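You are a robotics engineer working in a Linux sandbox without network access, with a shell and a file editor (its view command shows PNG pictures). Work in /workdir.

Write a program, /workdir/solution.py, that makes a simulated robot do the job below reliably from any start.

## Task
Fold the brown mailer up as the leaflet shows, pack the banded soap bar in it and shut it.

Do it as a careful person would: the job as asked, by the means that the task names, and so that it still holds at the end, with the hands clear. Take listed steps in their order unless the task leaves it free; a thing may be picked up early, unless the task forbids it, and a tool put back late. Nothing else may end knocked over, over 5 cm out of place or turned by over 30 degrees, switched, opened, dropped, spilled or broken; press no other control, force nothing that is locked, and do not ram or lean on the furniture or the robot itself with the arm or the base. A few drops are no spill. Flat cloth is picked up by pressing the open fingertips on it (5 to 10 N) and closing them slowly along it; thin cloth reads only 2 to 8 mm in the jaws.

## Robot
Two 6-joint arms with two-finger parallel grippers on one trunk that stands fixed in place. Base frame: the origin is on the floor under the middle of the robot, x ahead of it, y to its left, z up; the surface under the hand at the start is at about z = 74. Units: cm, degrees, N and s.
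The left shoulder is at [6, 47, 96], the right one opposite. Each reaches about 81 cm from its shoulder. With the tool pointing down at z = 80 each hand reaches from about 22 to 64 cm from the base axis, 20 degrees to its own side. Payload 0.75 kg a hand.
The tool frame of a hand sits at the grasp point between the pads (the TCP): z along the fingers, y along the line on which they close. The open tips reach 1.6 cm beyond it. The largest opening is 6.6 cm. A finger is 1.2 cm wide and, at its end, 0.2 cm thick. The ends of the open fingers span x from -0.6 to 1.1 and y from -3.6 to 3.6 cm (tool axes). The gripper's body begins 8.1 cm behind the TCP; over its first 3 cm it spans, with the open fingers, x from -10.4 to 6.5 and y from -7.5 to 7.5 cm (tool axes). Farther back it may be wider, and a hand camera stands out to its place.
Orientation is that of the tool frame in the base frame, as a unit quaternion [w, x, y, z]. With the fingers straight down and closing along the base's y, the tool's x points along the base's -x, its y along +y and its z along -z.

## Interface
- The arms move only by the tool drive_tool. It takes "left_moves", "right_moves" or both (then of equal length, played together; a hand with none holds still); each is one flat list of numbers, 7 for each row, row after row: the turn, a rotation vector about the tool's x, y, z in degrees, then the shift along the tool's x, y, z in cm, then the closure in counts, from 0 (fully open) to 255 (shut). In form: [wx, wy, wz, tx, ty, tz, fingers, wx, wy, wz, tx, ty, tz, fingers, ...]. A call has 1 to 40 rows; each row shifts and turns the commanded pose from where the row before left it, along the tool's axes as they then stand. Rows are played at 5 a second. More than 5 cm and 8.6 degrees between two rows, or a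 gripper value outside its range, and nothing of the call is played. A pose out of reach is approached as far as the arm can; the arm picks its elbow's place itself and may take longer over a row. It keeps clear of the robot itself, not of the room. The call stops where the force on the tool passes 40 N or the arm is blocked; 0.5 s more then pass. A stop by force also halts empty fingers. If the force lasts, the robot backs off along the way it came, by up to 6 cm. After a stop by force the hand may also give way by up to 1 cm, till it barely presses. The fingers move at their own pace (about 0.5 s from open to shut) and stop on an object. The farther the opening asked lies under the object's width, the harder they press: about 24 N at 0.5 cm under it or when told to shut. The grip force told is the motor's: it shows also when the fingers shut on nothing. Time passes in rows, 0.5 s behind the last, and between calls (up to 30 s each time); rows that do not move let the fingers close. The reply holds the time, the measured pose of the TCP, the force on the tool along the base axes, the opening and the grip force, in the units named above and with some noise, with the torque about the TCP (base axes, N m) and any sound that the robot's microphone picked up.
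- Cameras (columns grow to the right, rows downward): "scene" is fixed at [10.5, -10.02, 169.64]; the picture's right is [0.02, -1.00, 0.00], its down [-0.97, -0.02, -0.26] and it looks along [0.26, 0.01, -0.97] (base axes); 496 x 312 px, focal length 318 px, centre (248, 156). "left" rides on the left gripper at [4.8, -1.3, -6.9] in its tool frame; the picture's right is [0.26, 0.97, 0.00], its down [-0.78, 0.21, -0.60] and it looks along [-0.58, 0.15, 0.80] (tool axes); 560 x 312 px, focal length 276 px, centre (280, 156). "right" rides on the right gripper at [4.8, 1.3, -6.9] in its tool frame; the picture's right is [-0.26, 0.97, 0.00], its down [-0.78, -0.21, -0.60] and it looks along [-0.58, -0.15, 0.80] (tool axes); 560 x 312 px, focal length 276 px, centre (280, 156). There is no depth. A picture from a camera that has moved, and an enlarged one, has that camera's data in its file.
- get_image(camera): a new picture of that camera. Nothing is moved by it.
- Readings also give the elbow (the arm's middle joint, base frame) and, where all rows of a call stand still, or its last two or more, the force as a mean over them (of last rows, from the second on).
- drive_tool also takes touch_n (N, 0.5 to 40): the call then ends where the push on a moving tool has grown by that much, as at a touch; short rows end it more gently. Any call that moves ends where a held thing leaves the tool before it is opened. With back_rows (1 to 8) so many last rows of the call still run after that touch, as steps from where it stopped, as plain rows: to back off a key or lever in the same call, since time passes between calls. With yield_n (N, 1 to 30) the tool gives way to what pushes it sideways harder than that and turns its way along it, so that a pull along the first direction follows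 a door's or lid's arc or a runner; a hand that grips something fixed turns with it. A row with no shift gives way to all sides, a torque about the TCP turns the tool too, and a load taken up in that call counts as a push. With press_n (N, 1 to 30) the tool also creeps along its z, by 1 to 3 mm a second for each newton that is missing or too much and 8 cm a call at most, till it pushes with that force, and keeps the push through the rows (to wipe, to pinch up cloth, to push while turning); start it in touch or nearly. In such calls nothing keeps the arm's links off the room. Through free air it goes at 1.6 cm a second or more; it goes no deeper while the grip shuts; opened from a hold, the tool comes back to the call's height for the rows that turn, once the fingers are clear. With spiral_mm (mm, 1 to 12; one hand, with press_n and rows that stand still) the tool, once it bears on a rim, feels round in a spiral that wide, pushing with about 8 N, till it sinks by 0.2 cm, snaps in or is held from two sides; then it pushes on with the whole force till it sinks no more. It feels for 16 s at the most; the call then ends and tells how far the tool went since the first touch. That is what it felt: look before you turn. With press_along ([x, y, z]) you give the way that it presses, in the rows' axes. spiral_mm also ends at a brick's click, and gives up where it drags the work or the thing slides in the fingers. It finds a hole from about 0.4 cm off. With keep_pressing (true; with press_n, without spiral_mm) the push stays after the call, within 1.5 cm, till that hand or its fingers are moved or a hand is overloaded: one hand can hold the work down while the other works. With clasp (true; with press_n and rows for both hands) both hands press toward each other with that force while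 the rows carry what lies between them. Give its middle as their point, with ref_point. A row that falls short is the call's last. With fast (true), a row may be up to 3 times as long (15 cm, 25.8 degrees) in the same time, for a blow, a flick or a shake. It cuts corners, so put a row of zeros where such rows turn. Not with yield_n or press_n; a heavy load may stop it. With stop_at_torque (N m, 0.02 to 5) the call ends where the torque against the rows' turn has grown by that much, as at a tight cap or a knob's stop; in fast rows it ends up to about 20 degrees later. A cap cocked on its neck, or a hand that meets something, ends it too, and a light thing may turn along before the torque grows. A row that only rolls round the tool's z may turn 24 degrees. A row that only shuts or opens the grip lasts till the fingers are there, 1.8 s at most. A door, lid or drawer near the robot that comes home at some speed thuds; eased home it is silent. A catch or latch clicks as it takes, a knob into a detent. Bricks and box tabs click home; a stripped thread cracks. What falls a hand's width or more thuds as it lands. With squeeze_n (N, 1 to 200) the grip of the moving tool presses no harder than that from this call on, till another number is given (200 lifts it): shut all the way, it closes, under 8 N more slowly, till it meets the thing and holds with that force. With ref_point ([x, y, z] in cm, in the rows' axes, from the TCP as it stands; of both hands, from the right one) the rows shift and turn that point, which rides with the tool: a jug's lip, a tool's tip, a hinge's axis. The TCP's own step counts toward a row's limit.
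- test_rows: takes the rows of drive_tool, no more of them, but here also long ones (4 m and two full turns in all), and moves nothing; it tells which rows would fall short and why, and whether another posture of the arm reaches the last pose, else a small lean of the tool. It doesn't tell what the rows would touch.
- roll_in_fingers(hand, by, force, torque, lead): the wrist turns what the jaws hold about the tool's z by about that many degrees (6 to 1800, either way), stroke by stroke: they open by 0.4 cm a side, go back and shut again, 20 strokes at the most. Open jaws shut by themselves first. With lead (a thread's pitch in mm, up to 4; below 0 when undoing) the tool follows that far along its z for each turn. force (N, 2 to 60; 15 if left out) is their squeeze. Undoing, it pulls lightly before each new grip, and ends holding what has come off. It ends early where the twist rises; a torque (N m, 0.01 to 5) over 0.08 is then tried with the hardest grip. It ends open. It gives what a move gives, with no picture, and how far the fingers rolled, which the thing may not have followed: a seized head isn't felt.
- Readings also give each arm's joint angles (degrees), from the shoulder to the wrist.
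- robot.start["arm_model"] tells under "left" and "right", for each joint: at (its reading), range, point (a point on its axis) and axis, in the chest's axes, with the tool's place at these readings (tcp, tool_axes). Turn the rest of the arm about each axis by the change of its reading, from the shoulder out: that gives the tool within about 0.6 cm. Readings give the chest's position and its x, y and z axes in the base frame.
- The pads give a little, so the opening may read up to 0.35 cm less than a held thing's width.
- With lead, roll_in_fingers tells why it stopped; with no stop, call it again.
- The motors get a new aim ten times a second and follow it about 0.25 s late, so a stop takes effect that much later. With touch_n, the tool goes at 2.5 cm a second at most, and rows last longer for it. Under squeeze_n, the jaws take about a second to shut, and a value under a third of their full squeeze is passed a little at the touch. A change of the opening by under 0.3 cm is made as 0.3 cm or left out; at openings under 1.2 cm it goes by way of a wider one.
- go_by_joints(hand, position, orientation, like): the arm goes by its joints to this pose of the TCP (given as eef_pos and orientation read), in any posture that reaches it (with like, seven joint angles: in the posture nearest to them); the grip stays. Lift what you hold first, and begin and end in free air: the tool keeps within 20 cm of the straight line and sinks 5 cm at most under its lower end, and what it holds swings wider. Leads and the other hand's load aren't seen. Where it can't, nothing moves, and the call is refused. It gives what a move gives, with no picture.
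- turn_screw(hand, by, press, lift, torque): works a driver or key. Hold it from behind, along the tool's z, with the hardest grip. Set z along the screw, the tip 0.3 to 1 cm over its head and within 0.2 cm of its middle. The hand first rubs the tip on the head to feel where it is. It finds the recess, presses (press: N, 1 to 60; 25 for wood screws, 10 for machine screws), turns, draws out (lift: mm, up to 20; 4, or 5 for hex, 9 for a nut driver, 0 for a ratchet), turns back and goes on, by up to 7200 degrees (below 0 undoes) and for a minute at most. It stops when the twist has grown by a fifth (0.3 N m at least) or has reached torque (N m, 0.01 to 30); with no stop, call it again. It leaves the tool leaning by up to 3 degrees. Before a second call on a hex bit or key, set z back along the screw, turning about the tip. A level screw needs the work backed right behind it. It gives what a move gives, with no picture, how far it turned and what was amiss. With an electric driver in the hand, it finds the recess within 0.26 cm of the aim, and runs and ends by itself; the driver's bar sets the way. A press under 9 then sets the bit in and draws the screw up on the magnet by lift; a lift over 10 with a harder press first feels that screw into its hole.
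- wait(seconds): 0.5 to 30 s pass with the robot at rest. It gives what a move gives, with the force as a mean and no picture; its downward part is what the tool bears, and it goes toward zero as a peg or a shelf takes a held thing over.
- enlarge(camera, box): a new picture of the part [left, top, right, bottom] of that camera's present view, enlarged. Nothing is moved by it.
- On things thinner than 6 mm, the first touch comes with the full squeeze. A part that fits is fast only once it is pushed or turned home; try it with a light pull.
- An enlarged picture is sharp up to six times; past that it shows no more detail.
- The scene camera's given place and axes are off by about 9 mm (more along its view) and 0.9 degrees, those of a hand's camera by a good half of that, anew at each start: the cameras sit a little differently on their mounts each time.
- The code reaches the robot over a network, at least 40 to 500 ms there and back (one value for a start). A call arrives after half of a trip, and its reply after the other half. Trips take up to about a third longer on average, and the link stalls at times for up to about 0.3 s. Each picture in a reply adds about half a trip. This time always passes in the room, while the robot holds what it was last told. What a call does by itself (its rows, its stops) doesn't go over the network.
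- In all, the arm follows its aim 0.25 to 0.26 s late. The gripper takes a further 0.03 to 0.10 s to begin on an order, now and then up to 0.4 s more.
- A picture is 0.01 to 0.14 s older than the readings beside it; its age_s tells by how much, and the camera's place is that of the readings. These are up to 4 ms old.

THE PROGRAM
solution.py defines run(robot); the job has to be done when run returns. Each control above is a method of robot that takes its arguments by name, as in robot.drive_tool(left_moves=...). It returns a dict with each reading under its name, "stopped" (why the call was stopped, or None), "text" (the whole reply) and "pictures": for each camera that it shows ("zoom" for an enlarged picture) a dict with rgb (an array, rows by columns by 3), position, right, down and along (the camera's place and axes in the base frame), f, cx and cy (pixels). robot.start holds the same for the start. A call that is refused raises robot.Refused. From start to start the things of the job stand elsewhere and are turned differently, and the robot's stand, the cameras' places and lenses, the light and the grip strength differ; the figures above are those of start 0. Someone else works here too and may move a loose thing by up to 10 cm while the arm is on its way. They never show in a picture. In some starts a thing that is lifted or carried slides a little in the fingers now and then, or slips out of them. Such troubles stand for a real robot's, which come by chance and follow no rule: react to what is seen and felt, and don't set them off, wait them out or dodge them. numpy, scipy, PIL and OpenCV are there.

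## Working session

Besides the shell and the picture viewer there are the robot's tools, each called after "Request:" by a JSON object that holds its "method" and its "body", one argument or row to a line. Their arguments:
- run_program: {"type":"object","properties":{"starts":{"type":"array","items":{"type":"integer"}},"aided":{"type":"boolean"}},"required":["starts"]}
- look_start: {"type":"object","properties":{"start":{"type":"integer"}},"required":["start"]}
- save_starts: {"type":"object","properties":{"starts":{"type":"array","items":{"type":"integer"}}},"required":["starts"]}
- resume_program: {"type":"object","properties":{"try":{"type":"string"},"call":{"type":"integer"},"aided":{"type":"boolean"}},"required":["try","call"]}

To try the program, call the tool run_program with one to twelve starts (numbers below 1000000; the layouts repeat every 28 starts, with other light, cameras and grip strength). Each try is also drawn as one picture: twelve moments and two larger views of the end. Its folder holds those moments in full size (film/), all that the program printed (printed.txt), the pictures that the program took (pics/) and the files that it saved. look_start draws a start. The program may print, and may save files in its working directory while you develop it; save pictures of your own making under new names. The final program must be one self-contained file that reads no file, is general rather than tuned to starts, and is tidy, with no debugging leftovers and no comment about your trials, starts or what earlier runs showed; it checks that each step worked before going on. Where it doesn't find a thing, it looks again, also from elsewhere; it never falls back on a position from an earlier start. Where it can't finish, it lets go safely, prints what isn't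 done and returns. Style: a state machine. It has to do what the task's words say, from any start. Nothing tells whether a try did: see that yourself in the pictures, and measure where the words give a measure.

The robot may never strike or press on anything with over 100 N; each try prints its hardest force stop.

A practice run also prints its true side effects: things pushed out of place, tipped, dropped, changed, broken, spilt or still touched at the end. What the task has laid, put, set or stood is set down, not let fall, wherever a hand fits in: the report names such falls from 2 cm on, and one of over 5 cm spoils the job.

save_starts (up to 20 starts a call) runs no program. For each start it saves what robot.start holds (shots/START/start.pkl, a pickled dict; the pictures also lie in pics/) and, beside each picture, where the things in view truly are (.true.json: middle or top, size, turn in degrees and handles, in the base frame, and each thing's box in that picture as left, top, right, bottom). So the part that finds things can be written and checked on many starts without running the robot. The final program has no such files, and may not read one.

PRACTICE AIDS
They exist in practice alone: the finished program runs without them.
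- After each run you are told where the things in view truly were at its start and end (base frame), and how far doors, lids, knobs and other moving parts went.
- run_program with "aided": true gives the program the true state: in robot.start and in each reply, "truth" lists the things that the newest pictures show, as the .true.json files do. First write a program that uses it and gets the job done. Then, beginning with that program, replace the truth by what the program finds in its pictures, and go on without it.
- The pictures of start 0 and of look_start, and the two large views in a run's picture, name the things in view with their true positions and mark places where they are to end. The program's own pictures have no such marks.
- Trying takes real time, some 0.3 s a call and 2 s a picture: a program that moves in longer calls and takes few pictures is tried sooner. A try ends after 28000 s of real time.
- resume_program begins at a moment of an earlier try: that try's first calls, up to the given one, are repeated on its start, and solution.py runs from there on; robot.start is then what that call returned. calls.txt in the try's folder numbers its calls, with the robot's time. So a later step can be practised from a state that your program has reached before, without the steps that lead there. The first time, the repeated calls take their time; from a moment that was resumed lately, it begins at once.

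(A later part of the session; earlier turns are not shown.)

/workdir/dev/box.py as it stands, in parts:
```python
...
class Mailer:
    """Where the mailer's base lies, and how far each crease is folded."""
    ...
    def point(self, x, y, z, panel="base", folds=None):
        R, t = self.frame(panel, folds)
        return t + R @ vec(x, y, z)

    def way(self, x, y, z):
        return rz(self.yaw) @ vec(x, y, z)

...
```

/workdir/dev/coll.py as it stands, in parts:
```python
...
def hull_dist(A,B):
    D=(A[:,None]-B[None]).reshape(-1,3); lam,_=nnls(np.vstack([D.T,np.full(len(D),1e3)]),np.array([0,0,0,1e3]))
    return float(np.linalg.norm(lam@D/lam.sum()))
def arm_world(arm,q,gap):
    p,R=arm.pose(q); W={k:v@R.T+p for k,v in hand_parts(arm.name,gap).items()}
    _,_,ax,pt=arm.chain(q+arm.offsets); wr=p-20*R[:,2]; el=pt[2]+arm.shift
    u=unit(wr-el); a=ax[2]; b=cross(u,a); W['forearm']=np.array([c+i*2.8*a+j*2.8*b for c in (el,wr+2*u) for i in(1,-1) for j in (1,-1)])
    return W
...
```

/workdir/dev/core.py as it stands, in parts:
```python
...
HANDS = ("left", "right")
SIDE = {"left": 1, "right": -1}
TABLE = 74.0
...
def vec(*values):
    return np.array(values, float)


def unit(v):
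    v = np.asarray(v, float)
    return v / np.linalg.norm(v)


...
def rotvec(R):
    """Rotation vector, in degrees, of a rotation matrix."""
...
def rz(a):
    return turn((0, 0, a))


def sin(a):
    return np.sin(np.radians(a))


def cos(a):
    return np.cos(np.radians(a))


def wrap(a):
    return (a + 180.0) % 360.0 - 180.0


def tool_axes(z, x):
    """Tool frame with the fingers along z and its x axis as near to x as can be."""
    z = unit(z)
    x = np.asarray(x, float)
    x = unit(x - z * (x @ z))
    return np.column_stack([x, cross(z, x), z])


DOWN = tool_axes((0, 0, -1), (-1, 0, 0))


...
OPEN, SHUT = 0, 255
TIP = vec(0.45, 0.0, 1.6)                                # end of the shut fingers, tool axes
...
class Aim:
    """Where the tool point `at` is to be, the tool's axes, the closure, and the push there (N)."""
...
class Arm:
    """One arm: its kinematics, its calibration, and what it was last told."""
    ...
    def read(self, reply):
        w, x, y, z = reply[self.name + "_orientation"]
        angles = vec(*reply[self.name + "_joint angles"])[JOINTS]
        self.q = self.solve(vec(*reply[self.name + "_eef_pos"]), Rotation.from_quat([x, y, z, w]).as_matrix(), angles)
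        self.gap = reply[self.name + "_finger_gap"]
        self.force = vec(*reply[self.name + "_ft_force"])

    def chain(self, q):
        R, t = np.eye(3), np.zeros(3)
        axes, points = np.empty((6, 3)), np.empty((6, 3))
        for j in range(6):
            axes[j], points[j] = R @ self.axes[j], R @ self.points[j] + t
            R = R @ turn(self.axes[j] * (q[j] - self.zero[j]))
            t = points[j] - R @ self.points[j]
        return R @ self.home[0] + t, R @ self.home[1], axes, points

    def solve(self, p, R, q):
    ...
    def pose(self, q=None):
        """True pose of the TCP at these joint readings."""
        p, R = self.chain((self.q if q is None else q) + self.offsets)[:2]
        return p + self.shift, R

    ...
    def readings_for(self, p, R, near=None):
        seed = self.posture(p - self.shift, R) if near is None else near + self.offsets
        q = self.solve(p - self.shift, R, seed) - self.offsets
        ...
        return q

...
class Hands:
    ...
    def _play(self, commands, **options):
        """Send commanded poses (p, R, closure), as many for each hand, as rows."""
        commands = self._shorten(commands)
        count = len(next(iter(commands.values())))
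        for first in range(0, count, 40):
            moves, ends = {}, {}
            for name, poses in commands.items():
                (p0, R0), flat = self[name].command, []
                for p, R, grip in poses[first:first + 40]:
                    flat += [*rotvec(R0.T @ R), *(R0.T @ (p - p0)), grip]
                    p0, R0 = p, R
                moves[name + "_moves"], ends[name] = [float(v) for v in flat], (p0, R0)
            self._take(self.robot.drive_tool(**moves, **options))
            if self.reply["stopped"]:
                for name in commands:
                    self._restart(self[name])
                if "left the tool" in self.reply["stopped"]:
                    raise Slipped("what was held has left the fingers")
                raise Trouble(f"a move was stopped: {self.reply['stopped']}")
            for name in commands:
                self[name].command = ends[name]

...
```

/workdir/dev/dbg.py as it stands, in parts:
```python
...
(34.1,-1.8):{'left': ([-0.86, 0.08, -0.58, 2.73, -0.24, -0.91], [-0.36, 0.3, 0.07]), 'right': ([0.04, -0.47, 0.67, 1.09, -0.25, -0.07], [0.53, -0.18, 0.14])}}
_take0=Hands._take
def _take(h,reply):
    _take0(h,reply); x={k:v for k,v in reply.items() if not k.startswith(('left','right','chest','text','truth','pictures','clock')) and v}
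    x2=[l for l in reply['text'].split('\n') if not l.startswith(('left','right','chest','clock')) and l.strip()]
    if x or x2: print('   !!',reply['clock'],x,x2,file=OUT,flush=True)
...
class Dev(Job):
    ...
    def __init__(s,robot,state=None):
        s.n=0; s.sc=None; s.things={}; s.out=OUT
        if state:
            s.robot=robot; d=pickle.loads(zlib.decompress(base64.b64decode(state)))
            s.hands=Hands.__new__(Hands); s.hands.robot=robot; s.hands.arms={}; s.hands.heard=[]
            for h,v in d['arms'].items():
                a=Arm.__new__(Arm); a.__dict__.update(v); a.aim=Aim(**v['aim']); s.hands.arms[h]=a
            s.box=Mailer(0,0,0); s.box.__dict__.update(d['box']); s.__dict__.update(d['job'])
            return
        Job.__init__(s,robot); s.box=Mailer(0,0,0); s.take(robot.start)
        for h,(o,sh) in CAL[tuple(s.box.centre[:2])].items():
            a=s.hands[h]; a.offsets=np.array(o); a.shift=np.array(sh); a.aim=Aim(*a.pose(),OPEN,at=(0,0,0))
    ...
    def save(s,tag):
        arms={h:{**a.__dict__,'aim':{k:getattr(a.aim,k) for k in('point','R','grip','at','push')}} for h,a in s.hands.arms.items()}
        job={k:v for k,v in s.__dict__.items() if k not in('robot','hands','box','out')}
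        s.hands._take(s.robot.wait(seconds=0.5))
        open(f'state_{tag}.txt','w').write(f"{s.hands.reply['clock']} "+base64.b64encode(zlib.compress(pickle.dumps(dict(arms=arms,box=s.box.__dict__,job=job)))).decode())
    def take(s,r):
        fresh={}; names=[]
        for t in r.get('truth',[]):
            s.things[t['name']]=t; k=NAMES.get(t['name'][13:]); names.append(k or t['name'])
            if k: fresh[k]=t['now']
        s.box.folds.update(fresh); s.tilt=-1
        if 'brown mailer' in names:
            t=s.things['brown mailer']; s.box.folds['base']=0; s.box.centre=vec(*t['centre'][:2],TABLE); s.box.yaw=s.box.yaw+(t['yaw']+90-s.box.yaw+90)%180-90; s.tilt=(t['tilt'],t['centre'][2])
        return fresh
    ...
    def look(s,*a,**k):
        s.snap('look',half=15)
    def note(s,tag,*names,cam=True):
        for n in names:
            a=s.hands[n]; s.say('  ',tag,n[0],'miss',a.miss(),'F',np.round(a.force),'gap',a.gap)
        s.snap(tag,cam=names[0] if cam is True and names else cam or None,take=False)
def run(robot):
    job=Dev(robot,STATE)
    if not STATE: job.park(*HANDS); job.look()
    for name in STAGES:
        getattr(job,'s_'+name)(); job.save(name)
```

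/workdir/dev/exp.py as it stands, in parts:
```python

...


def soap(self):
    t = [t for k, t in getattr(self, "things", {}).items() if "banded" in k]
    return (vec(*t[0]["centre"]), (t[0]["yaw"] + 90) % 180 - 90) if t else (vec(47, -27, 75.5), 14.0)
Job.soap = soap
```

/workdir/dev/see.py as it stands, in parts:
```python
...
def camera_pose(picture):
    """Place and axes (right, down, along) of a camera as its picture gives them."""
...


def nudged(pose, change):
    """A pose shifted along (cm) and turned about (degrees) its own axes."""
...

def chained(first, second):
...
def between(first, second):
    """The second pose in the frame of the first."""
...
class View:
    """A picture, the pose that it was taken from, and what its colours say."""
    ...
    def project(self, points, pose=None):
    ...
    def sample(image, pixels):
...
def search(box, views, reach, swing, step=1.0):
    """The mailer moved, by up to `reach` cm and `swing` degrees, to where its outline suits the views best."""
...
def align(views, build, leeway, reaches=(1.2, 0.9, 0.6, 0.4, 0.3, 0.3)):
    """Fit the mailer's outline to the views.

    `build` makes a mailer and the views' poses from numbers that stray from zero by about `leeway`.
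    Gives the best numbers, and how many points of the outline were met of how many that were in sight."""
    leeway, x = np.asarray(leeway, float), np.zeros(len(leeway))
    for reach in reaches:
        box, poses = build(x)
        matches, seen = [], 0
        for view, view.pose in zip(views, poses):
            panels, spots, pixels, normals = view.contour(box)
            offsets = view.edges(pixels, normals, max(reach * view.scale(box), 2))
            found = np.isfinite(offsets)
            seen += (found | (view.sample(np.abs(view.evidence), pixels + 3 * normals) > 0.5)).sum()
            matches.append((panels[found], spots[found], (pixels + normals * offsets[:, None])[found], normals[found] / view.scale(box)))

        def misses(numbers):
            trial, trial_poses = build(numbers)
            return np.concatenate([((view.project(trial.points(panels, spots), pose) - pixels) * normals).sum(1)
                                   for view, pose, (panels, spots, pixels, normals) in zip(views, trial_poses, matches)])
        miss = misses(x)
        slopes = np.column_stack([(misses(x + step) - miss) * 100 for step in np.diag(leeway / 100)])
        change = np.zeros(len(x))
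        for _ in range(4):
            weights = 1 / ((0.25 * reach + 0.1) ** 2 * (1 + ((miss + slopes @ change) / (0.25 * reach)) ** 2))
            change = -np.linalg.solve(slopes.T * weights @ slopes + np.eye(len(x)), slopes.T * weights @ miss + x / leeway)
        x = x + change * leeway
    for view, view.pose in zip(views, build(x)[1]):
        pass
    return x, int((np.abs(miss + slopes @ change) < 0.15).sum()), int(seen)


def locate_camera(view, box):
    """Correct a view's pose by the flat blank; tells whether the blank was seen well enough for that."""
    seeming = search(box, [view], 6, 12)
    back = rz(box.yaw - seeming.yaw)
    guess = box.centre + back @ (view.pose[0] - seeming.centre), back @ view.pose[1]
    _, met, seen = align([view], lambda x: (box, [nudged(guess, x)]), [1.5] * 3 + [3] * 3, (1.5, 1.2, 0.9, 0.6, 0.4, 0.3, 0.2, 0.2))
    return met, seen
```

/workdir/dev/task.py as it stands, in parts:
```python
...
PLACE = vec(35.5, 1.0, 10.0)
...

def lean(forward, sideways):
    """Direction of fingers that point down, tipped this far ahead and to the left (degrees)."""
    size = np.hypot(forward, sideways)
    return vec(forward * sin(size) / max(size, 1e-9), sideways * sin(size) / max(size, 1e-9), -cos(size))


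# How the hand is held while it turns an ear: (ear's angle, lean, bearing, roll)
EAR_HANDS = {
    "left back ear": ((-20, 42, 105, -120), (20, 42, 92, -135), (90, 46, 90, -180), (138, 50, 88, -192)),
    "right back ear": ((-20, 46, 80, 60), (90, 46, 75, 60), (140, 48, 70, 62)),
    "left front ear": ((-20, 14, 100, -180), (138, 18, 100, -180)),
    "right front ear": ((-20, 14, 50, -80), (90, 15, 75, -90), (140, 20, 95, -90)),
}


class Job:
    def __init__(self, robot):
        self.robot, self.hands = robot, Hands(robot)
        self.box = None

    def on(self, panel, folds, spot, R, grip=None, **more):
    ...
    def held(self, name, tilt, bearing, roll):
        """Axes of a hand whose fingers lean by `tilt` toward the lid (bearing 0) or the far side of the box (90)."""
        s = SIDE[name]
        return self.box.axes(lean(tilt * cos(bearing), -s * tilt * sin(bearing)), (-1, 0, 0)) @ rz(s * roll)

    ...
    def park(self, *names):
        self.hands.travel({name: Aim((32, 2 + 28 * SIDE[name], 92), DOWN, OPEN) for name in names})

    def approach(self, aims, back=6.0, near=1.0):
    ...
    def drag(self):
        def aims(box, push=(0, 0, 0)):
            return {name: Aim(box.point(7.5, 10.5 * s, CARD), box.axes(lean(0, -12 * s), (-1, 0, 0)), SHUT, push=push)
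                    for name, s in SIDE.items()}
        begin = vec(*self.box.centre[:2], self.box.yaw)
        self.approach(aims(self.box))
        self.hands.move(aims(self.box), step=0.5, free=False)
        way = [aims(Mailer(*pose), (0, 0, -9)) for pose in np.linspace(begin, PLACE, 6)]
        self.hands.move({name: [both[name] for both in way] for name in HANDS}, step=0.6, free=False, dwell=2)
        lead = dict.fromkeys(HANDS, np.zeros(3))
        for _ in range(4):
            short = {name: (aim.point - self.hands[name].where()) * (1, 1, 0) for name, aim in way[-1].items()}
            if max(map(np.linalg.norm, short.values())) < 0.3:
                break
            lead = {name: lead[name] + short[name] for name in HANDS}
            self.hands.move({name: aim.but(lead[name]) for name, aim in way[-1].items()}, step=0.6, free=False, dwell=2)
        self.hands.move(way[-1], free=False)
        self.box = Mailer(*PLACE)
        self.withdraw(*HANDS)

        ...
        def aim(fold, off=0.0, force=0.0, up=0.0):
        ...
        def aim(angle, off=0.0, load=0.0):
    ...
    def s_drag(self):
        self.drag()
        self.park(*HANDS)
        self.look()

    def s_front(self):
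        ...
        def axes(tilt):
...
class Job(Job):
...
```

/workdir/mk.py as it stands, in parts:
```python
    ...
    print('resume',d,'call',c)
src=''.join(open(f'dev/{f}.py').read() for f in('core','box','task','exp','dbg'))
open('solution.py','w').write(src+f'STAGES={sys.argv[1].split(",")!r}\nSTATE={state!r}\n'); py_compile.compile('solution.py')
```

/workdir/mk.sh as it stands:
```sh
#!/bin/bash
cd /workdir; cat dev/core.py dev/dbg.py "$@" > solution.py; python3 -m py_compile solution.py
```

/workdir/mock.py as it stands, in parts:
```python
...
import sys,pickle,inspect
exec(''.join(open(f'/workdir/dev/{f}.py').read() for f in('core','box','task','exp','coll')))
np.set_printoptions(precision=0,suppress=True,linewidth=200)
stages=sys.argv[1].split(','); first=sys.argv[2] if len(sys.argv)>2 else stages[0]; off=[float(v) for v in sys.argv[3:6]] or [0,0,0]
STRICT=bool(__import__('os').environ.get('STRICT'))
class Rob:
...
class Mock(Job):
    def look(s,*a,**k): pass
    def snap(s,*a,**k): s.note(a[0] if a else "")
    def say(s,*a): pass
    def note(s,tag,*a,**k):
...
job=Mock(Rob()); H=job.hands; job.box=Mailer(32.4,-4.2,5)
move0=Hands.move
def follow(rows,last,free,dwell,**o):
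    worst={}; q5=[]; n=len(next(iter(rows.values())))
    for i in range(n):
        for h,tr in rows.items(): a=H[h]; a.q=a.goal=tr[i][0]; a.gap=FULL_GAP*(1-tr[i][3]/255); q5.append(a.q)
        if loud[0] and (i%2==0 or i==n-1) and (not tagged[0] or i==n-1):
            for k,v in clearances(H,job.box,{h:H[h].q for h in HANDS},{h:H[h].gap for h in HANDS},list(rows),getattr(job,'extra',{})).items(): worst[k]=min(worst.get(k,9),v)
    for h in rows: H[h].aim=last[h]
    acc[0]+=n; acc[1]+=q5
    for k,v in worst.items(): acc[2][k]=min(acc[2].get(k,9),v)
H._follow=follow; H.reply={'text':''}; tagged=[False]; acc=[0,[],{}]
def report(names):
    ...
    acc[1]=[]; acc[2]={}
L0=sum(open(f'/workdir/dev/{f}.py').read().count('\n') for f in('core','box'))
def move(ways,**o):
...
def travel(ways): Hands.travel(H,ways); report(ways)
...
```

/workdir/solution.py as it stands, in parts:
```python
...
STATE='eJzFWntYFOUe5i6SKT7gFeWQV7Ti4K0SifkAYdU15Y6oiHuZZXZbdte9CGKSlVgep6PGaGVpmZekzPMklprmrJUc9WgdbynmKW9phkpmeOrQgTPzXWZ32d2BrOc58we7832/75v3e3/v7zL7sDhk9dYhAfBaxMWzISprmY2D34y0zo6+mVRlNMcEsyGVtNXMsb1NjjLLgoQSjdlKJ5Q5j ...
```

View /tmp/s.png

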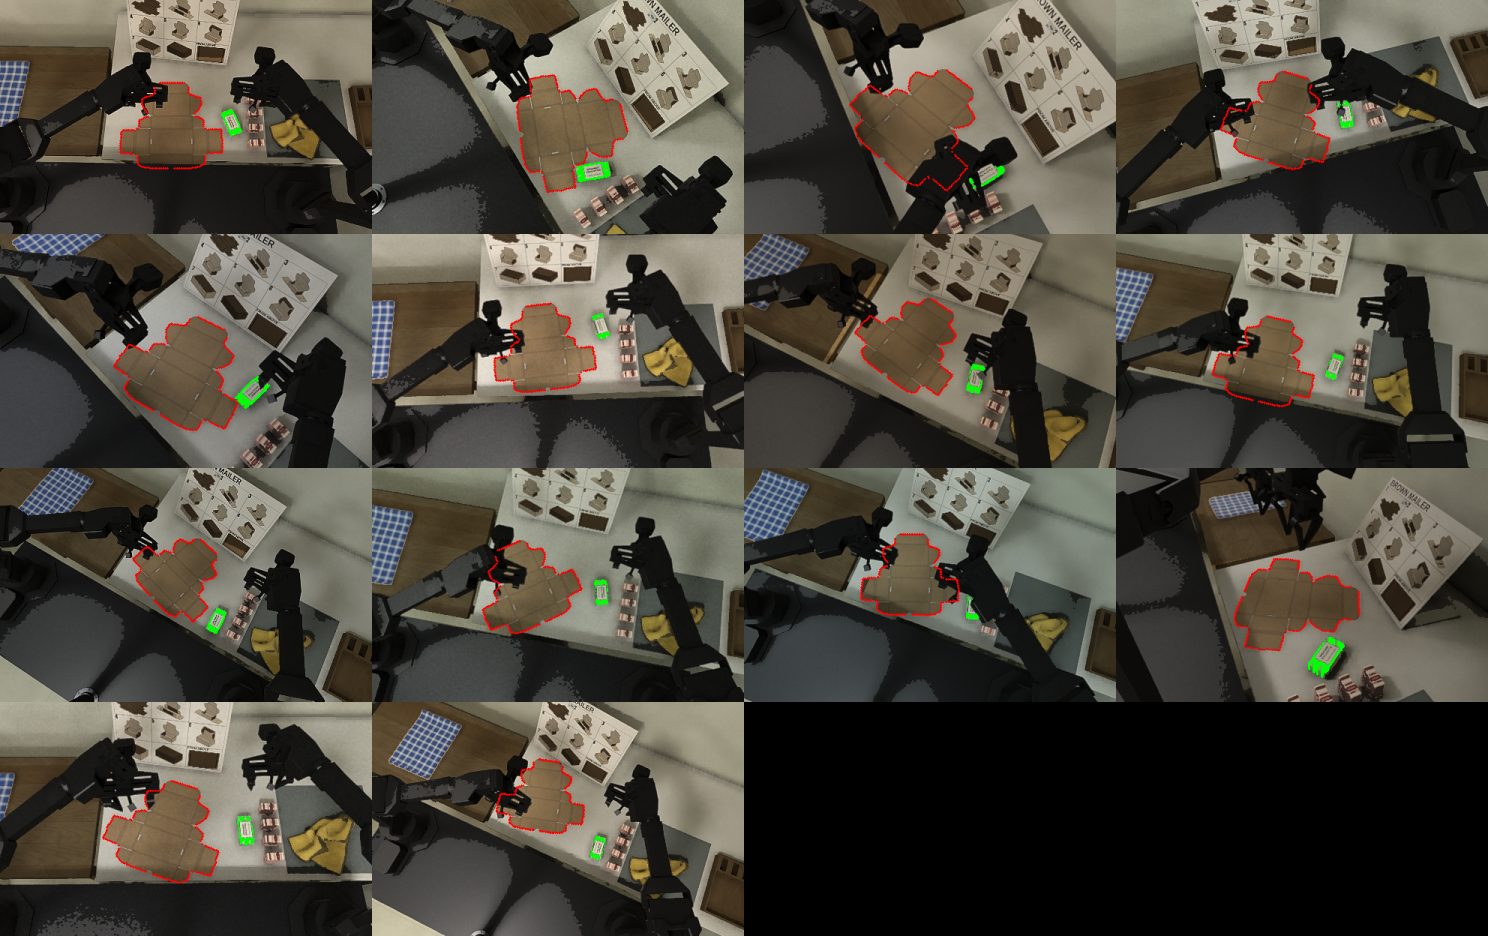

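```bash
cd /workdir && cat > /tmp/t2.py <<'E'
import pickle,sys
sys.argv=['x','drag,front,back,press,earsl,earsr,sidel,sider,open,soap,flaps,crimps,shut','none']
src=open('/workdir/mock.py').read().replace("    for h in rows: H[h].aim=last[h]","    for h in rows:\n        H[h].aim=last[h]\n        if not free: WORK[h].append(H[h].q)")
WORK={'left':[],'right':[]}
exec(src); exec(open('/workdir/dev/see.py').read())
np.set_printoptions(precision=2,suppress=True,linewidth=200)
st=Rob.start
SIG=np.array([.7,.4,.6,2.5,2.5,1.5,.8,.3,.15,.5,.5,.5,.6,.6,.6])
for h in HANDS:
    arm=Arm(h,st); s=SIDE[h]; mount=between(arm.pose(),camera_pose(st['pictures'][h])); print(h,mount)
    def cam(q,x):
        p,R=arm.chain(q+x[:6])[:2]; return chained((p+x[6:9],R),nudged(mount,x[9:]))
    def Jobs(q):
        c0=cam(q,np.zeros(15)); f=lambda c:np.r_[c[0]+c[1][:,2]*18,rotvec(c[1]@c0[1].T)*0.3]/0.07
        return np.column_stack([(f(cam(q,e))-f(c0))*100 for e in np.diag(SIG/100)])
    def Jw(q):
        def f(x): p,R=arm.chain(q+x[:6])[:2]; return p+x[6:9]+R@TIP
        return np.column_stack([(f(e)-f(np.zeros(15)))*100 for e in np.diag(SIG/100)])
    W=sum(Jw(q).T@Jw(q) for q in WORK[h])/len(WORK[h])
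    C=[]
    for tilt in (0,20,35,50):
      for bearing in ((0,) if tilt==0 else (20,55,90,120)):
        for roll in range(-180,180,30):
          for dist in (24,):
            R=tool_axes(lean(tilt*cos(bearing),-s*tilt*sin(bearing)),(-1,0,0))@rz(s*roll); way=unit(R@mount[1]@vec(0,-0.2,1))
            if way[2]>-0.64: continue
            ok=True
            for tx,ty in ((37,-1),(30,-9),(30,4),(42,-9),(42,4)):
                p=vec(tx,ty,TABLE)-dist*way-R@mount[0]
                try: q=arm.readings_for(p,R)
                except Trouble: ok=False; break
                Wd=arm_world(arm,q,6.6)
                if q[4]<20 or abs(q[3])>150 or abs(q[5])>155 or q[2]<45 or min(v[:,2].min() for v in Wd.values())<81 or min(hull_dist(v,ROOM[k]) for v in Wd.values() for k in('beam','leaflet'))<4: ok=False; break
                if (tx,ty)==(37,-1): q0=q
            if ok: C.append(((tilt,bearing,roll),q0,Jobs(q0)))
    print(len(C)); N=9; pick=list(range(N))
    cost=lambda pk:np.sqrt(np.trace(np.linalg.solve(np.eye(15)+sum(C[i][2].T@C[i][2] for i in pk),W)))
    for _ in range(4):
        for k in range(N): pick[k]=min([i for i in range(len(C)) if i==pick[k] or i not in pick],key=lambda i:cost(pick[:k]+[i]+pick[k+1:]))
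    print(cost(pick),cost(range(len(C))))
    for i in sorted(pick,key=lambda i:C[i][1][5]): print(C[i][0],C[i][1].round())
E
python3 /tmp/t2.py
```

```text
rows 2095
left (array([ 4.78, -1.28, -6.91]), array([[ 0.26, -0.78, -0.58],
       [ 0.97,  0.21,  0.15],
       [-0.  , -0.6 ,  0.8 ]]))
33
0.09283152283806466 0.06939989424692607
(20, 90, 150) [  43.   31.   85.   19.   52. -117.]
(35, 20, -150) [  68.   27.   92.  -39.   43. -113.]
(35, 20, -180) [ 67.  23.  99. -42.  39. -80.]
(35, 90, 30) [ 46.  19. 114.  52.  30. -26.]
(50, 120, 0) [32. 36. 91. 57. 66. -9.]
(50, 120, -30) [33. 38. 84. 56. 68. 26.]
(20, 55, 0) [64. 25. 94. -5. 41. 69.]
(20, 55, -30) [64. 28. 86. -4. 46. 98.]
(50, 90, -150) [ 32.  32. 102.  75.  43. 124.]
right (array([ 4.85,  1.27, -6.88]), array([[-0.26, -0.78, -0.58],
       [ 0.97, -0.21, -0.15],
       [-0.  , -0.6 ,  0.8 ]]))
45
0.08795638182190409 0.05673289066785611
(20, 20, -150) [  60.   33.   76.  -15.   57. -142.]
(35, 20, -120) [  70.   27.   92.  -40.   44. -141.]
(20, 120, 120) [ 39.  35.  80.  22.  64. -92.]
(20, 55, 90) [ 54.  18. 109.   1.  34. -35.]
(35, 90, 30) [ 44.  17. 117.  54.  31. -30.]
(50, 120, -30) [31. 36. 87. 55. 69. 24.]
(50, 120, -60) [31. 41. 78. 54. 71. 58.]
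(20, 55, 0) [63. 22. 99. -4. 39. 68.]
(50, 90, -150) [ 29.  30. 105.  75.  44. 122.]
```

```bash
cd /workdir && python3 - <<'E'
s=open('/tmp/t2.py').read()
s=s[:s.index("    print(len(C)); N=9")].replace("for h in HANDS:\n    arm=Arm","ALL={}\nfor h in HANDS:\n    arm=Arm").replace("(0,20,35,50)","(0,15,25,35,50)").replace("(20,55,90,120)","(0,20,55,90,120)").replace("; print(h,mount)","")
s+='''    ALL[h]=({c[0]:c for c in C},W,arm)
keys=[k for k in ALL['left'][0] if k in ALL['right'][0]]; N=11; pick=keys[:N]
cost=lambda pk:np.sqrt(sum(np.trace(np.linalg.solve(np.eye(15)+sum(C[i][2].T@C[i][2] for i in pk),W)) for C,W,_ in ALL.values())/2)
for _ in range(4):
    for k in range(N): pick[k]=min([i for i in keys if i==pick[k] or i not in pick],key=lambda i:cost(pick[:k]+[i]+pick[k+1:]))
print(len(keys),cost(pick))
C,_,arm=ALL['left']; q0=arm.readings_for(vec(32,30,93.6),DOWN); Q={k:C[k][1] for k in pick}
L=lambda o:sum(np.abs(a-b).max() for a,b in zip([q0]+[Q[k] for k in o],[Q[k] for k in o]+[q0]))
import random; best=pick
for _ in range(20000):
    i,j=sorted(random.sample(range(N+1),2)); o=best[:i]+best[i:j][::-1]+best[j:]
    if L(o)<L(best)+random.random()*20*(_<15000): best=o
print(best,L(best))
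for a,b in zip(best,best[1:]): print(a,Q[a].round(),round(min(v[:,2].min() for q in np.linspace(Q[a],Q[b],9) for v in arm_world(arm,q,6.6).values())))
'''
open('/tmp/t2b.py','w').write(s)
E
python3 /tmp/t2b.py
```

```text
rows 2095
48 0.08581132834391239
[(15, 55, 0), (25, 55, -60), (50, 90, -150), (50, 120, -30), (35, 90, 0), (50, 120, 0), (35, 90, 30), (25, 90, 150), (35, 20, -150), (35, 0, 150), (25, 0, 120)] 690.5425854871413
(15, 55, 0) [64. 29. 86. -3. 51. 66.] 85
(25, 55, -60) [ 63.  27.  88.  -5.  40. 128.] 81
(50, 90, -150) [ 32.  32. 102.  75.  43. 124.] 81
(50, 120, -30) [33. 38. 84. 56. 68. 26.] 83
(35, 90, 0) [ 48.  20. 109.  46.  32.  12.] 82
(50, 120, 0) [32. 36. 91. 57. 66. -9.] 82
(35, 90, 30) [ 46.  19. 114.  52.  30. -26.] 82
(25, 90, 150) [  41.   30.   91.   26.   46. -126.] 83
(35, 20, -150) [  68.   27.   92.  -39.   43. -113.] 86
(35, 0, 150) [ 72.  30.  89. -41.  57. -56.] 85
```

```bash
cd /workdir && python3 - <<'E'
s=open('dev/see.py').read()
s=s.replace('''    for view, view.pose in zip(views, build(x)[1]):
        pass
    return x,''','''    for view, pose in zip(views, build(x)[1]):
        view.pose = pose
    return x,''').replace('''        for view, view.pose in zip(views, poses):
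            panels,''','''        for view, pose in zip(views, poses):
            view.pose = pose
            panels,''').replace('''    return met, seen
''','''    return met > max(50, 0.7 * seen)


def follow(box, views, panels=()):
    """The mailer's place and the folds of these panels as the views have them, and the share of its outline that fits."""
    poses, count = [view.pose for view in views], 3 + len(panels)

    def build(x):
        folds = {**box.folds, **{panel: box.folds[panel] + change for panel, change in zip(panels, x[3:])}}
        return Mailer(*(box.place + x[:3]), folds), [nudged(pose, vec(0, 0, 0, *x[count + 3 * i:][:3])) for i, pose in enumerate(poses)]
    x, met, seen = align(views, build, [2, 2, 5] + [8] * len(panels) + [0.15] * 3 * len(views))
    for view, pose in zip(views, poses):
        view.pose = pose
    return build(x)[0], met / max(seen, 60)


# How the hands are held to look at the mailer: (lean, bearing, roll)
WATCH = (25, 70, 70)
STANCES = ((15, 55, 0), (25, 55, -60), (50, 90, -150), (50, 120, -30), (35, 90, 0), (50, 120, 0), (35, 90, 30),
           (25, 90, 150), (35, 20, -150), (35, 0, 150), (25, 0, 120))
# How far an arm may be off its readings: joints (degrees), base (cm), camera mount (cm, degrees)
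ARM_LEEWAY = vec(0.7, 0.4, 0.6, 2.5, 2.5, 1.5, 0.8, 0.3, 0.15, 0.5, 0.5, 0.5, 0.6, 0.6, 0.6)


class Eyes:
    """The three cameras, and where they truly are."""

    def __init__(self, robot, hands):
        self.robot, self.hands = robot, hands
        pictures = robot.start["pictures"]
        self.given = {name: between(hands[name].pose(), camera_pose(pictures[name])) for name in HANDS}
        self.mounts = dict(self.given)
        self.scene = View(pictures["scene"], camera_pose(pictures["scene"]))

    def hand_view(self, name):
        reply = self.robot.get_image(camera=name)
        self.hands.take(reply)
        return View(reply["pictures"][name], chained(self.hands[name].pose(), self.mounts[name]))

    def scene_view(self, middle, radius):
        """The scene camera's view, enlarged to what lies within `radius` of a point."""
        size = vec(*self.scene.card.shape[::-1])
        half = np.minimum(size / size[1] * radius * self.scene.f / np.linalg.norm(middle - self.scene.pose[0]), size / 2)
        centre = np.clip(self.scene.project(middle), half, size - half)
        reply = self.robot.enlarge(camera="scene", box=[int(round(v)) for v in (*(centre - half), *(centre + half))])
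        return View(reply["pictures"]["zoom"], self.scene.pose)

    def stance(self, name, stance, target, distance):
        """Aim of an open hand whose camera has the target a little above its fingertips."""
        R, (offset, axes) = slanted(name, *stance), self.given[name]
        return Aim(target - R @ (distance * axes @ unit((0, -0.2, 1)) + offset), R, OPEN, at=(0, 0, 0))

    def sightings(self, name, box):
        """Joint readings and true camera poses of a hand that looks at the flat blank from all round."""
        found = []
        for stance in STANCES:
            self.hands.travel({name: self.stance(name, stance, np.clip(box.point(3, 0, 0), (30, -9, 0), (42, 4, TABLE)), 24)})
            view = self.hand_view(name)
            if locate_camera(view, box):
                found.append((self.hands[name].q, view.pose))
        return found

    def calibrate(self, box, sightings):
        """Fit both arms and the blank's place to the sightings; gives the blank and the typical miss (cm)."""
        def unpack(x):
            return Mailer(*(box.place + 3 * x[:3])), dict(zip(HANDS, x[3:].reshape(2, -1) * ARM_LEEWAY))

        def misses(x):
            blank, arms = unpack(x)
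            rows = []
            for name, errors in arms.items():
                for q, pose in sightings[name]:
                    p, R = self.hands[name].chain(q + errors[:6])[:2]
                    p, R = chained((p + errors[6:9], R), nudged(self.given[name], errors[9:]))
                    true_p, true_R = chained((blank.centre, rz(blank.yaw)), between((box.centre, rz(box.yaw)), pose))
                    rows.append([*(p - true_p + 18 * (R - true_R)[:, 2]), *(0.3 * rotvec(R @ true_R.T))])
            return np.array(rows)
        x = least_squares(lambda x: np.append(misses(x) / 0.1, x), np.zeros(33), loss="soft_l1", f_scale=2.0).x
        blank, arms = unpack(x)
        for name, errors in arms.items():
            self.hands[name].correct(errors[:6], errors[6:9])
            self.mounts[name] = nudged(self.given[name], errors[9:])
        return blank, np.sqrt(np.mean(misses(x)[:, :3] ** 2))
''')
open('dev/see.py','w').write(s)

s=open('dev/core.py').read()
s=s.replace("def _take(","def take(").replace("self._take(","self.take(")
s=s.replace('''DOWN = tool_axes((0, 0, -1), (-1, 0, 0))
''','''def lean(forward, sideways):
    """Direction of fingers that point down, tipped this far ahead and to the left (degrees)."""
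    size = np.hypot(forward, sideways)
    return vec(forward * sin(size) / max(size, 1e-9), sideways * sin(size) / max(size, 1e-9), -cos(size))


def slanted(name, tilt, bearing, roll):
    """Axes of a hand whose fingers lean by `tilt` ahead (bearing 0) or toward the other hand's side (90)."""
    s = SIDE[name]
    return tool_axes(lean(tilt * cos(bearing), -s * tilt * sin(bearing)), (-1, 0, 0)) @ rz(s * roll)


DOWN = tool_axes((0, 0, -1), (-1, 0, 0))
''')
s=s.replace('''    def chain(self, q):''','''    def correct(self, offsets, shift):
        self.offsets, self.shift = offsets, shift
        self.aim = Aim(*self.pose(self.goal), self.aim.grip, at=(0, 0, 0))

    def chain(self, q):''')
open('dev/core.py','w').write(s)

s=open('dev/task.py').read()
i=s.index('def lean('); j=s.index('# How the hand is held while')
s=s[:i]+s[j:]
s=s.replace('''        s = SIDE[name]
        return self.box.axes(lean(tilt * cos(bearing), -s * tilt * sin(bearing)), (-1, 0, 0)) @ rz(s * roll)''','''        return rz(self.box.yaw) @ slanted(name, tilt, bearing, roll)''')
s=s.replace('''        self.box = None
''','''        self.eyes, self.box = Eyes(robot, self.hands), None
''')
s=s.replace('''        self.hands.travel({name: Aim((32, 2 + 28 * SIDE[name], 92), DOWN, OPEN) for name in names})
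''','''        self.hands.travel({name: self.eyes.stance(name, WATCH, vec(38, 0, 79), 36) for name in names})

    def s_survey(self):
        eyes, aside = self.eyes, {name: Aim((32, 2 + 30 * s, 94), DOWN, OPEN) for name, s in SIDE.items()}
        self.hands.travel(aside)
        view = eyes.scene_view(vec(38, -5, TABLE), 30)
        box, fit = follow(search(Mailer(35, -4, 0), [view], 18, 180, 1.5), [view])
        sightings = {}
        for name in HANDS:
            sightings[name] = eyes.sightings(name, box)
            self.hands.travel({name: aside[name]})
        self.box, miss = eyes.calibrate(box, sightings)
        view = eyes.scene_view(self.box.point(5, 0, 0), 23)
        ok = locate_camera(view, self.box)
        eyes.scene.pose = view.pose
        self.say("survey", box.place, fit, self.box.place, miss, [len(v) for v in sightings.values()], ok)
        for name in HANDS:
            self.say(name, self.hands[name].offsets, self.hands[name].shift)
        self.anchor()
''')
s=s.replace('''        begin = vec(*self.box.centre[:2], self.box.yaw)
''','''        begin = self.box.place
        halfway = vec(*PLACE[:2], begin[2] + 0.3 * (PLACE[2] - begin[2]))
''').replace("for pose in np.linspace(begin, PLACE, 6)]","for pose in [*np.linspace(begin, halfway, 4), *np.linspace(halfway, PLACE, 4)[1:]]]")
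s=s.replace('''        self.drag()
        self.park(*HANDS)
        self.look()
''','''        for _ in range(3):
            self.drag()
            self.park(*HANDS)
            self.look()
            if (np.abs(self.box.place - PLACE) < (0.7, 0.7, 2.0)).all():
                break
''')
open('dev/task.py','w').write(s)

s=open('dev/dbg.py').read()
i=s.index('CAL5='); j=s.index('_take0=')
s=s[:i]+s[j:]
s=s.replace('Hands._take','Hands.take').replace('hands._take','hands.take')
s=s.replace('''s.box=Mailer(0,0,0); s.box.__dict__.update(d['box']); s.__dict__.update(d['job'])
''','''s.box=Mailer(0,0,0); s.box.__dict__.update(d['box']); s.__dict__.update(d['job'])
            e=s.eyes=Eyes.__new__(Eyes); e.__dict__.update(d['eyes'][0]); e.robot=robot; e.hands=s.hands; e.scene=View.__new__(View); e.scene.__dict__.update(d['eyes'][1]); e.scene.card=np.zeros((312,496))
''')
i=s.index("        Job.__init__(s,robot)"); j=s.index("    def say(")
s=s[:i]+'''        Job.__init__(s,robot); s.box=Mailer(35,0,0); s.frame0=None; s.true={}
    def anchor(s):
        t=[t for t in s.robot.get_image(camera='scene')['truth'] if t['name']=='brown mailer'][0]
        true=vec(*t['centre'][:2],wrap(t['yaw']+90)); s.frame0=(true,s.box.place); s.say('frame off',s.box.place-true)
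    def mine(s,xy,yaw):
        true,est=s.frame0; d=est[2]-true[2]; return vec(*(est[:2]+rz(d)[:2,:2]@(vec(*xy[:2])-true[:2])),yaw+d)
'''+s[j:]
s=s.replace("if k not in('robot','hands','box','out')}","if k not in('robot','hands','box','out','eyes')}\n        eyes=({k:v for k,v in s.eyes.__dict__.items() if k not in('robot','hands','scene')},{k:getattr(s.eyes.scene,k) for k in('pose','f','middle')})").replace("dict(arms=arms,box","dict(eyes=eyes,arms=arms,box")
s=s.replace('''s.box.centre=vec(*t['centre'][:2],TABLE); s.box.yaw=s.box.yaw+(t['yaw']+90-s.box.yaw+90)%180-90;''','''pl=s.mine(t['centre'],t['yaw']+90); s.box.centre=vec(*pl[:2],TABLE); s.box.yaw=s.box.yaw+(pl[2]-s.box.yaw+90)%180-90;''')
s=s.replace('''        s.snap('look',half=15)
''','''        s.n+=1; rec=[]; expected=(s.box.place,dict(s.box.folds)); init=View.__init__
        def keep(v,pic,pose): init(v,pic,pose); rec.append((pic,pose))
        View.__init__=keep; views=[s.eyes.hand_view(h) for h in HANDS]+[s.eyes.scene_view(s.box.point(3,0,4),22)]; View.__init__=init
        s.snap('look',half=15)
        pickle.dump(dict(views=rec,expected=expected,true=(s.box.place,dict(s.box.folds))),open(f'look_{s.n:03d}.pkl','wb'))
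        b,fit=follow(search(Mailer(*expected[0],s.box.folds),views,12,24),views); s.say('     seen off',b.place-s.box.place,round(fit,2))
''')
s=s.replace("    if not STATE: job.park(*HANDS); job.look()\n","")
s=s.replace("    def note(s,tag,*names,cam=True):\n","    def note(s,tag,*names,cam=True):\n        if QUIET: return\n")
open('dev/dbg.py','w').write(s)
s=open('dev/exp.py').read()
s=s[s.index('def soap'):].replace('''    return (vec(*t[0]["centre"]), (t[0]["yaw"] + 90) % 180 - 90) if t''','''    pl = self.mine(t[0]["centre"], t[0]["yaw"]) if t else None
    return (vec(*pl[:2], 75.5), (pl[2] + 90) % 180 - 90) if t''')
open('dev/exp.py','w').write("\n\n"+s)
s=open('mk.py').read()
s=s.replace("('core','box','task'","('core','box','see','task'").replace("STATE={state!r}\\n","STATE={state!r}\\nQUIET={bool(os.environ.get(\"Q\"))}\\n").replace("src=''.join","if sys.argv[1]=='all': sys.argv[1]='survey,drag,front,back,press,earsl,earsr,sidel,sider,open,soap,flaps,crimps,shut'\nsrc=''.join")
open('mk.py','w').write(s)
s=open('mock.py').read()
s=s.replace("('core','box','task'","('core','box','see','task'").replace("for f in('core','box'))","for f in('core','box','see'))").replace("def follow(rows","def follow_(rows").replace("H._follow=follow;","H._follow=follow_;").replace("stages=sys.argv[1].split(',')","stages=sys.argv[1].replace('all','drag,front,back,press,earsl,earsr,sidel,sider,open,soap,flaps,crimps,shut').split(',')")
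open('mock.py','w').write(s)
E
grep -n "_take\|def take" dev/dbg.py | head; ./mock.py all | cut -c1-220 | grep -i "park\|^[a-z]\|TROUBLE"
```

```text
9:_take0=Hands.take
10:def _take(h,reply):
11:    _take0(h,reply); x={k:v for k,v in reply.items() if not k.startswith(('left','right','chest','text','truth','pictures','clock')) and v}
14:Hands.take=_take
41:    def take(s,r):
drag
front
back
press
earsl
earsr
sidel
sider
open
soap
flaps
crimps
shut
rows 2148
```

```bash
cd /workdir && python3 - <<'E'
s=open('dev/dbg.py').read()
s=s.replace("t=[t for t in s.robot.get_image(camera='scene')['truth'] if t['name']=='brown mailer'][0]","r=s.robot.get_image(camera='scene'); s.things.update({t['name']:t for t in s.robot.start['truth']+r['truth']}); t=s.things['brown mailer']")
open('dev/dbg.py','w').write(s)
E
./mk.py all
```

```text
(no output)
```

Request:
{"method": "run_program", "body": {
  "starts": [1,9],
  "aided": true
}}

```text
start 1: the program crashed; ended at 9 s after 4 calls; force stops 0; side effects: none; picture: runs/076_start1/film.png
truly, at the start (base frame, cm): brown mailer middle [34.5, -7.9, 74.1], turned -114.0 degrees; banded soap bar middle [37.9, -27.6, 75.5], turned -24.0 degrees; brown mailer inside top [34.9, -8.1, 74.3], turned -114.0 degrees; guest soap middle [38.8, -37.0, 76.7], turned -88.0 degrees; guest soap middle [44.8, -37.0, 76.7], turned -93.0 degrees; brown mailer front wall middle [27.3, -4.8, 74.1], turned to 0.0 degrees (shut 90.0, open 0.0); brown mailer left front ear middle [31.7, 5.0, 74.1], turned to -0.0 degrees (shut 90.0, open 0.0); guest soap middle [32.8, -37.0, 76.7], turned -92.0 degrees; brown mailer left outer wall middle [39.1, 2.7, 74.1], turned to -0.0 degrees (shut 90.0, open 0.0); brown mailer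 left wall top middle [40.4, 5.5, 74.1], turned to -0.0 degrees (shut 90.0, open 0.0); guest soap middle [26.8, -37.0, 76.7], turned -87.0 degrees; washcloth middle [34.1, -57.7, 76.0], its own corners [[35.4, -57.5, 74.5], [42.8, -65.9, 74.5], [22.0, -57.0, 74.5], [34.5, -43.8, 74.6]], 40% lying open; brown mailer left inner wall middle [41.6, 8.3, 74.1], turned to -0.0 degrees (shut 90.0, open 0.0); brown mailer right front ear middle [23.1, -14.7, 74.1], turned to -0.0 degrees (shut 90.0, open 0.0); brown mailer back wall middle [41.7, -11.1, 74.1], turned to -0.0 degrees (shut 90.0, open 0.0); brown mailer left back ear middle [45.9, -1.2, 74.1], turned to 0.0 degrees (shut 90.0, open 0.0)
truly, at the end (base frame, cm): brown mailer middle [34.5, -7.9, 74.1], turned -114.0 degrees; banded soap bar middle [37.9, -27.6, 75.5], turned -24.0 degrees; brown mailer inside top [34.9, -8.1, 74.3], turned -114.0 degrees; brown mailer front wall middle [27.3, -4.8, 74.1], turned to 0.0 degrees (shut 90.0, open 0.0); brown mailer right front ear middle [23.1, -14.7, 74.1], turned to -0.0 degrees (shut 90.0, open 0.0); brown mailer right outer wall middle [29.9, -18.6, 74.1], turned to -0.0 degrees (shut 90.0, open 0.0); brown mailer left front ear middle [31.7, 5.0, 74.1], turned to -0.0 degrees (shut 90.0, open 0.0); brown mailer back wall middle [41.7, -11.1, 74.1], turned to -0.0 degrees (shut 90.0, open 0.0); brown mailer left outer wall middle [39.1, 2.7, 74.1], turned to -0.0 degrees (shut 90.0, open 0.0); brown mailer right wall top middle [28.6, -21.4, 74.1], turned to -0.0 degrees (shut 90.0, open 0.0); guest soap middle [32.8, -37.0, 76.7], turned -92.0 degrees; brown mailer right back ear middle [37.3, -20.9, 74.1], turned to 0.0 degrees (shut 90.0, open 0.0); guest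 soap middle [26.8, -37.0, 76.7], turned -87.0 degrees; brown mailer left wall top middle [40.4, 5.5, 74.1], turned to -0.0 degrees (shut 90.0, open 0.0); guest soap middle [38.8, -37.0, 76.7], turned -88.0 degrees; brown mailer right inner wall middle [27.4, -24.1, 74.1], turned to -0.0 degrees (shut 90.0, open 0.0)
truly, parts that move: brown mailer front wall turns from 90 (shut) to 0 (open) degrees: 0 at the start, 0 to 0 on the way, 0 at the end; brown mailer left front ear turns from 90 (shut) to 0 (open) degrees: -0 at the start, -0 to -0 on the way, -0 at the end; brown mailer left outer wall turns from 90 (shut) to 0 (open) degrees: -0 at the start, -0 to -0 on the way, -0 at the end; brown mailer left wall top turns from 90 (shut) to 0 (open) degrees: -0 at the start, -0 to -0 on the way, -0 at the end; brown mailer left inner wall turns from 90 (shut) to 0 (open) degrees: -0 at the start, -0 to -0 on the way, -0 at the end; brown mailer right front ear turns from 90 (shut) to 0 (open) degrees: -0 at the start, -0 to -0 on the way, -0 at the end; brown mailer back wall turns from 90 (shut) to 0 (open) degrees: -0 at the start, -0 to -0 on the way, -0 at the end; brown mailer left back ear turns from 90 (shut) to 0 (open) degrees: 0 at the start, 0 to 0 on the way, 0 at the end
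Traceback (most recent call last):
  File "solution.py", line 1390, in run
    getattr(job,'s_'+name)(); job.save(name)
    ~~~~~~~~~~~~~~~~~~~~~~^^
  File "solution.py", line 744, in s_survey
    sightings[name] = eyes.sightings(name, box)
                      ~~~~~~~~~~~~~~^^^^^^^^^^^
  File "solution.py", line 672, in sightings
    view = self.hand_view(name)
  File "solution.py", line 651, in hand_view
    self.hands.take(reply)
    ~~~~~~~~~~~~~~~^^^^^^^
  File "solution.py", line 1324, in _take
    _take0(h,reply); x={k:v for k,v in reply.items() if not k.startswith(('left','right','chest','text','truth','pictures','clock')) and v}
    ~~~~~~^^^^^^^^^
  File "solution.py", line 251, in take
    arm.read(reply)
    ~~~~~~~~^^^^^^^
  File "solution.py", line 158, in read
    w, x, y, z = reply[self.name + "_orientation"]
                 ~~~~~^^^^^^^^^^^^^^^^^^^^^^^^^^^^
KeyError: 'left_orientation'

start 9: the program crashed; ended at 8 s after 4 calls; force stops 0; side effects: none; picture: runs/076_start9/film.png
truly, at the start (base frame, cm): brown mailer middle [33.7, 0.8, 74.1], turned -55.0 degrees; banded soap bar middle [41.2, -26.3, 75.5], turned -168.0 degrees; brown mailer inside top [34.0, 1.0, 74.3], turned -55.0 degrees; guest soap middle [44.8, -37.0, 76.7], turned -93.0 degrees; guest soap middle [38.8, -37.0, 76.7], turned -88.0 degrees; guest soap middle [32.8, -37.0, 76.7], turned -92.0 degrees; brown mailer right inner wall middle [43.8, -13.7, 74.1], turned to -0.0 degrees (shut 90.0, open 0.0); guest soap middle [26.8, -37.0, 76.7], turned -87.0 degrees; brown mailer back wall middle [40.2, 5.3, 74.1], turned to -0.0 degrees (shut 90.0, open 0.0); brown mailer left back ear middle [34.0, 14.1, 74.1], turned to 0.0 degrees (shut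 90.0, open 0.0); brown mailer left outer wall middle [27.1, 10.4, 74.1], turned to -0.0 degrees (shut 90.0, open 0.0); brown mailer right wall top middle [42.1, -11.3, 74.1], turned to -0.0 degrees (shut 90.0, open 0.0); brown mailer left wall top middle [25.3, 12.9, 74.1], turned to -0.0 degrees (shut 90.0, open 0.0); brown mailer lid middle [46.6, 9.7, 74.1], turned to -0.0 degrees (shut 90.0, open 0.0); brown mailer left lid wing middle [41.1, 17.7, 74.1], turned to 0.0 degrees (shut 90.0, open 0.0); brown mailer front wall middle [27.2, -3.7, 74.1], turned to 0.0 degrees (shut 90.0, open 0.0)
truly, at the end (base frame, cm): brown mailer middle [33.7, 0.8, 74.1], turned -55.0 degrees; banded soap bar middle [41.2, -26.3, 75.5], turned -168.0 degrees; brown mailer inside top [34.0, 1.0, 74.3], turned -55.0 degrees; brown mailer left outer wall middle [27.1, 10.4, 74.1], turned to -0.0 degrees (shut 90.0, open 0.0); brown mailer left wall top middle [25.3, 12.9, 74.1], turned to -0.0 degrees (shut 90.0, open 0.0); brown mailer left front ear middle [21.2, 5.2, 74.1], turned to -0.0 degrees (shut 90.0, open 0.0); brown mailer left back ear middle [34.0, 14.1, 74.1], turned to 0.0 degrees (shut 90.0, open 0.0); brown mailer front wall middle [27.2, -3.7, 74.1], turned to 0.0 degrees (shut 90.0, open 0.0); brown mailer back wall middle [40.2, 5.3, 74.1], turned to -0.0 degrees (shut 90.0, open 0.0); brown mailer left inner wall middle [23.6, 15.4, 74.1], turned to -0.0 degrees (shut 90.0, open 0.0); guest soap middle [32.8, -37.0, 76.7], turned -92.0 degrees; brown mailer left lid wing middle [41.1, 17.7, 74.1], turned to 0.0 degrees (shut 90.0, open 0.0); guest soap middle [26.8, -37.0, 76.7], turned -87.0 degrees; guest soap middle [38.8, -37.0, 76.7], turned -88.0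 degrees; brown mailer lid middle [46.6, 9.7, 74.1], turned to -0.0 degrees (shut 90.0, open 0.0); brown mailer right outer wall middle [40.3, -8.7, 74.1], turned to -0.0 degrees (shut 90.0, open 0.0)
truly, parts that move: brown mailer right inner wall turns from 90 (shut) to 0 (open) degrees: -0 at the start, -0 to -0 on the way, -0 at the end; brown mailer back wall turns from 90 (shut) to 0 (open) degrees: -0 at the start, -0 to -0 on the way, -0 at the end; brown mailer left back ear turns from 90 (shut) to 0 (open) degrees: 0 at the start, 0 to 0 on the way, 0 at the end; brown mailer left outer wall turns from 90 (shut) to 0 (open) degrees: -0 at the start, -0 to -0 on the way, -0 at the end; brown mailer right wall top turns from 90 (shut) to 0 (open) degrees: -0 at the start, -0 to -0 on the way, -0 at the end; brown mailer left wall top turns from 90 (shut) to 0 (open) degrees: -0 at the start, -0 to -0 on the way, -0 at the end; brown mailer lid turns from 90 (shut) to 0 (open) degrees: -0 at the start, -0 to -0 on the way, -0 at the end; brown mailer left lid wing turns from 90 (shut) to 0 (open) degrees: 0 at the start, 0 to 0 on the way, 0 at the end
Traceback (most recent call last):
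  File "solution.py", line 1390, in run
    getattr(job,'s_'+name)(); job.save(name)
    ~~~~~~~~~~~~~~~~~~~~~~^^
  File "solution.py", line 744, in s_survey
    sightings[name] = eyes.sightings(name, box)
                      ~~~~~~~~~~~~~~^^^^^^^^^^^
  File "solution.py", line 672, in sightings
    view = self.hand_view(name)
  File "solution.py", line 651, in hand_view
    self.hands.take(reply)
    ~~~~~~~~~~~~~~~^^^^^^^
  File "solution.py", line 1324, in _take
    _take0(h,reply); x={k:v for k,v in reply.items() if not k.startswith(('left','right','chest','text','truth','pictures','clock')) and v}
    ~~~~~~^^^^^^^^^
  File "solution.py", line 251, in take
    arm.read(reply)
    ~~~~~~~~^^^^^^^
  File "solution.py", line 158, in read
    w, x, y, z = reply[self.name + "_orientation"]
                 ~~~~~^^^^^^^^^^^^^^^^^^^^^^^^^^^^
KeyError: 'left_orientation'
```

```bash
cd /workdir; for r in $(ls -d runs/* | tail -2); do echo $r; grep -v "miss \[" $r/out.txt | cut -c1-150; done
```

```text
runs/076_start1
runs/076_start9
```

```bash
cd /workdir && python3 - <<'E'
s=open('dev/see.py').read()
s=s.replace('''        reply = self.robot.get_image(camera=name)
        self.hands.take(reply)
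        return View(reply["pictures"][name], chained(self.hands[name].pose(), self.mounts[name]))
''','''        arm, picture = self.hands[name], self.robot.get_image(camera=name)["pictures"][name]
        arm.q = arm.solve(*chained(camera_pose(picture), between(self.given[name], (np.zeros(3), np.eye(3)))), arm.q)
        return View(picture, chained(arm.pose(), self.mounts[name]))
''')
open('dev/see.py','w').write(s)
E
./mk.py all
```

```text
(no output)
```

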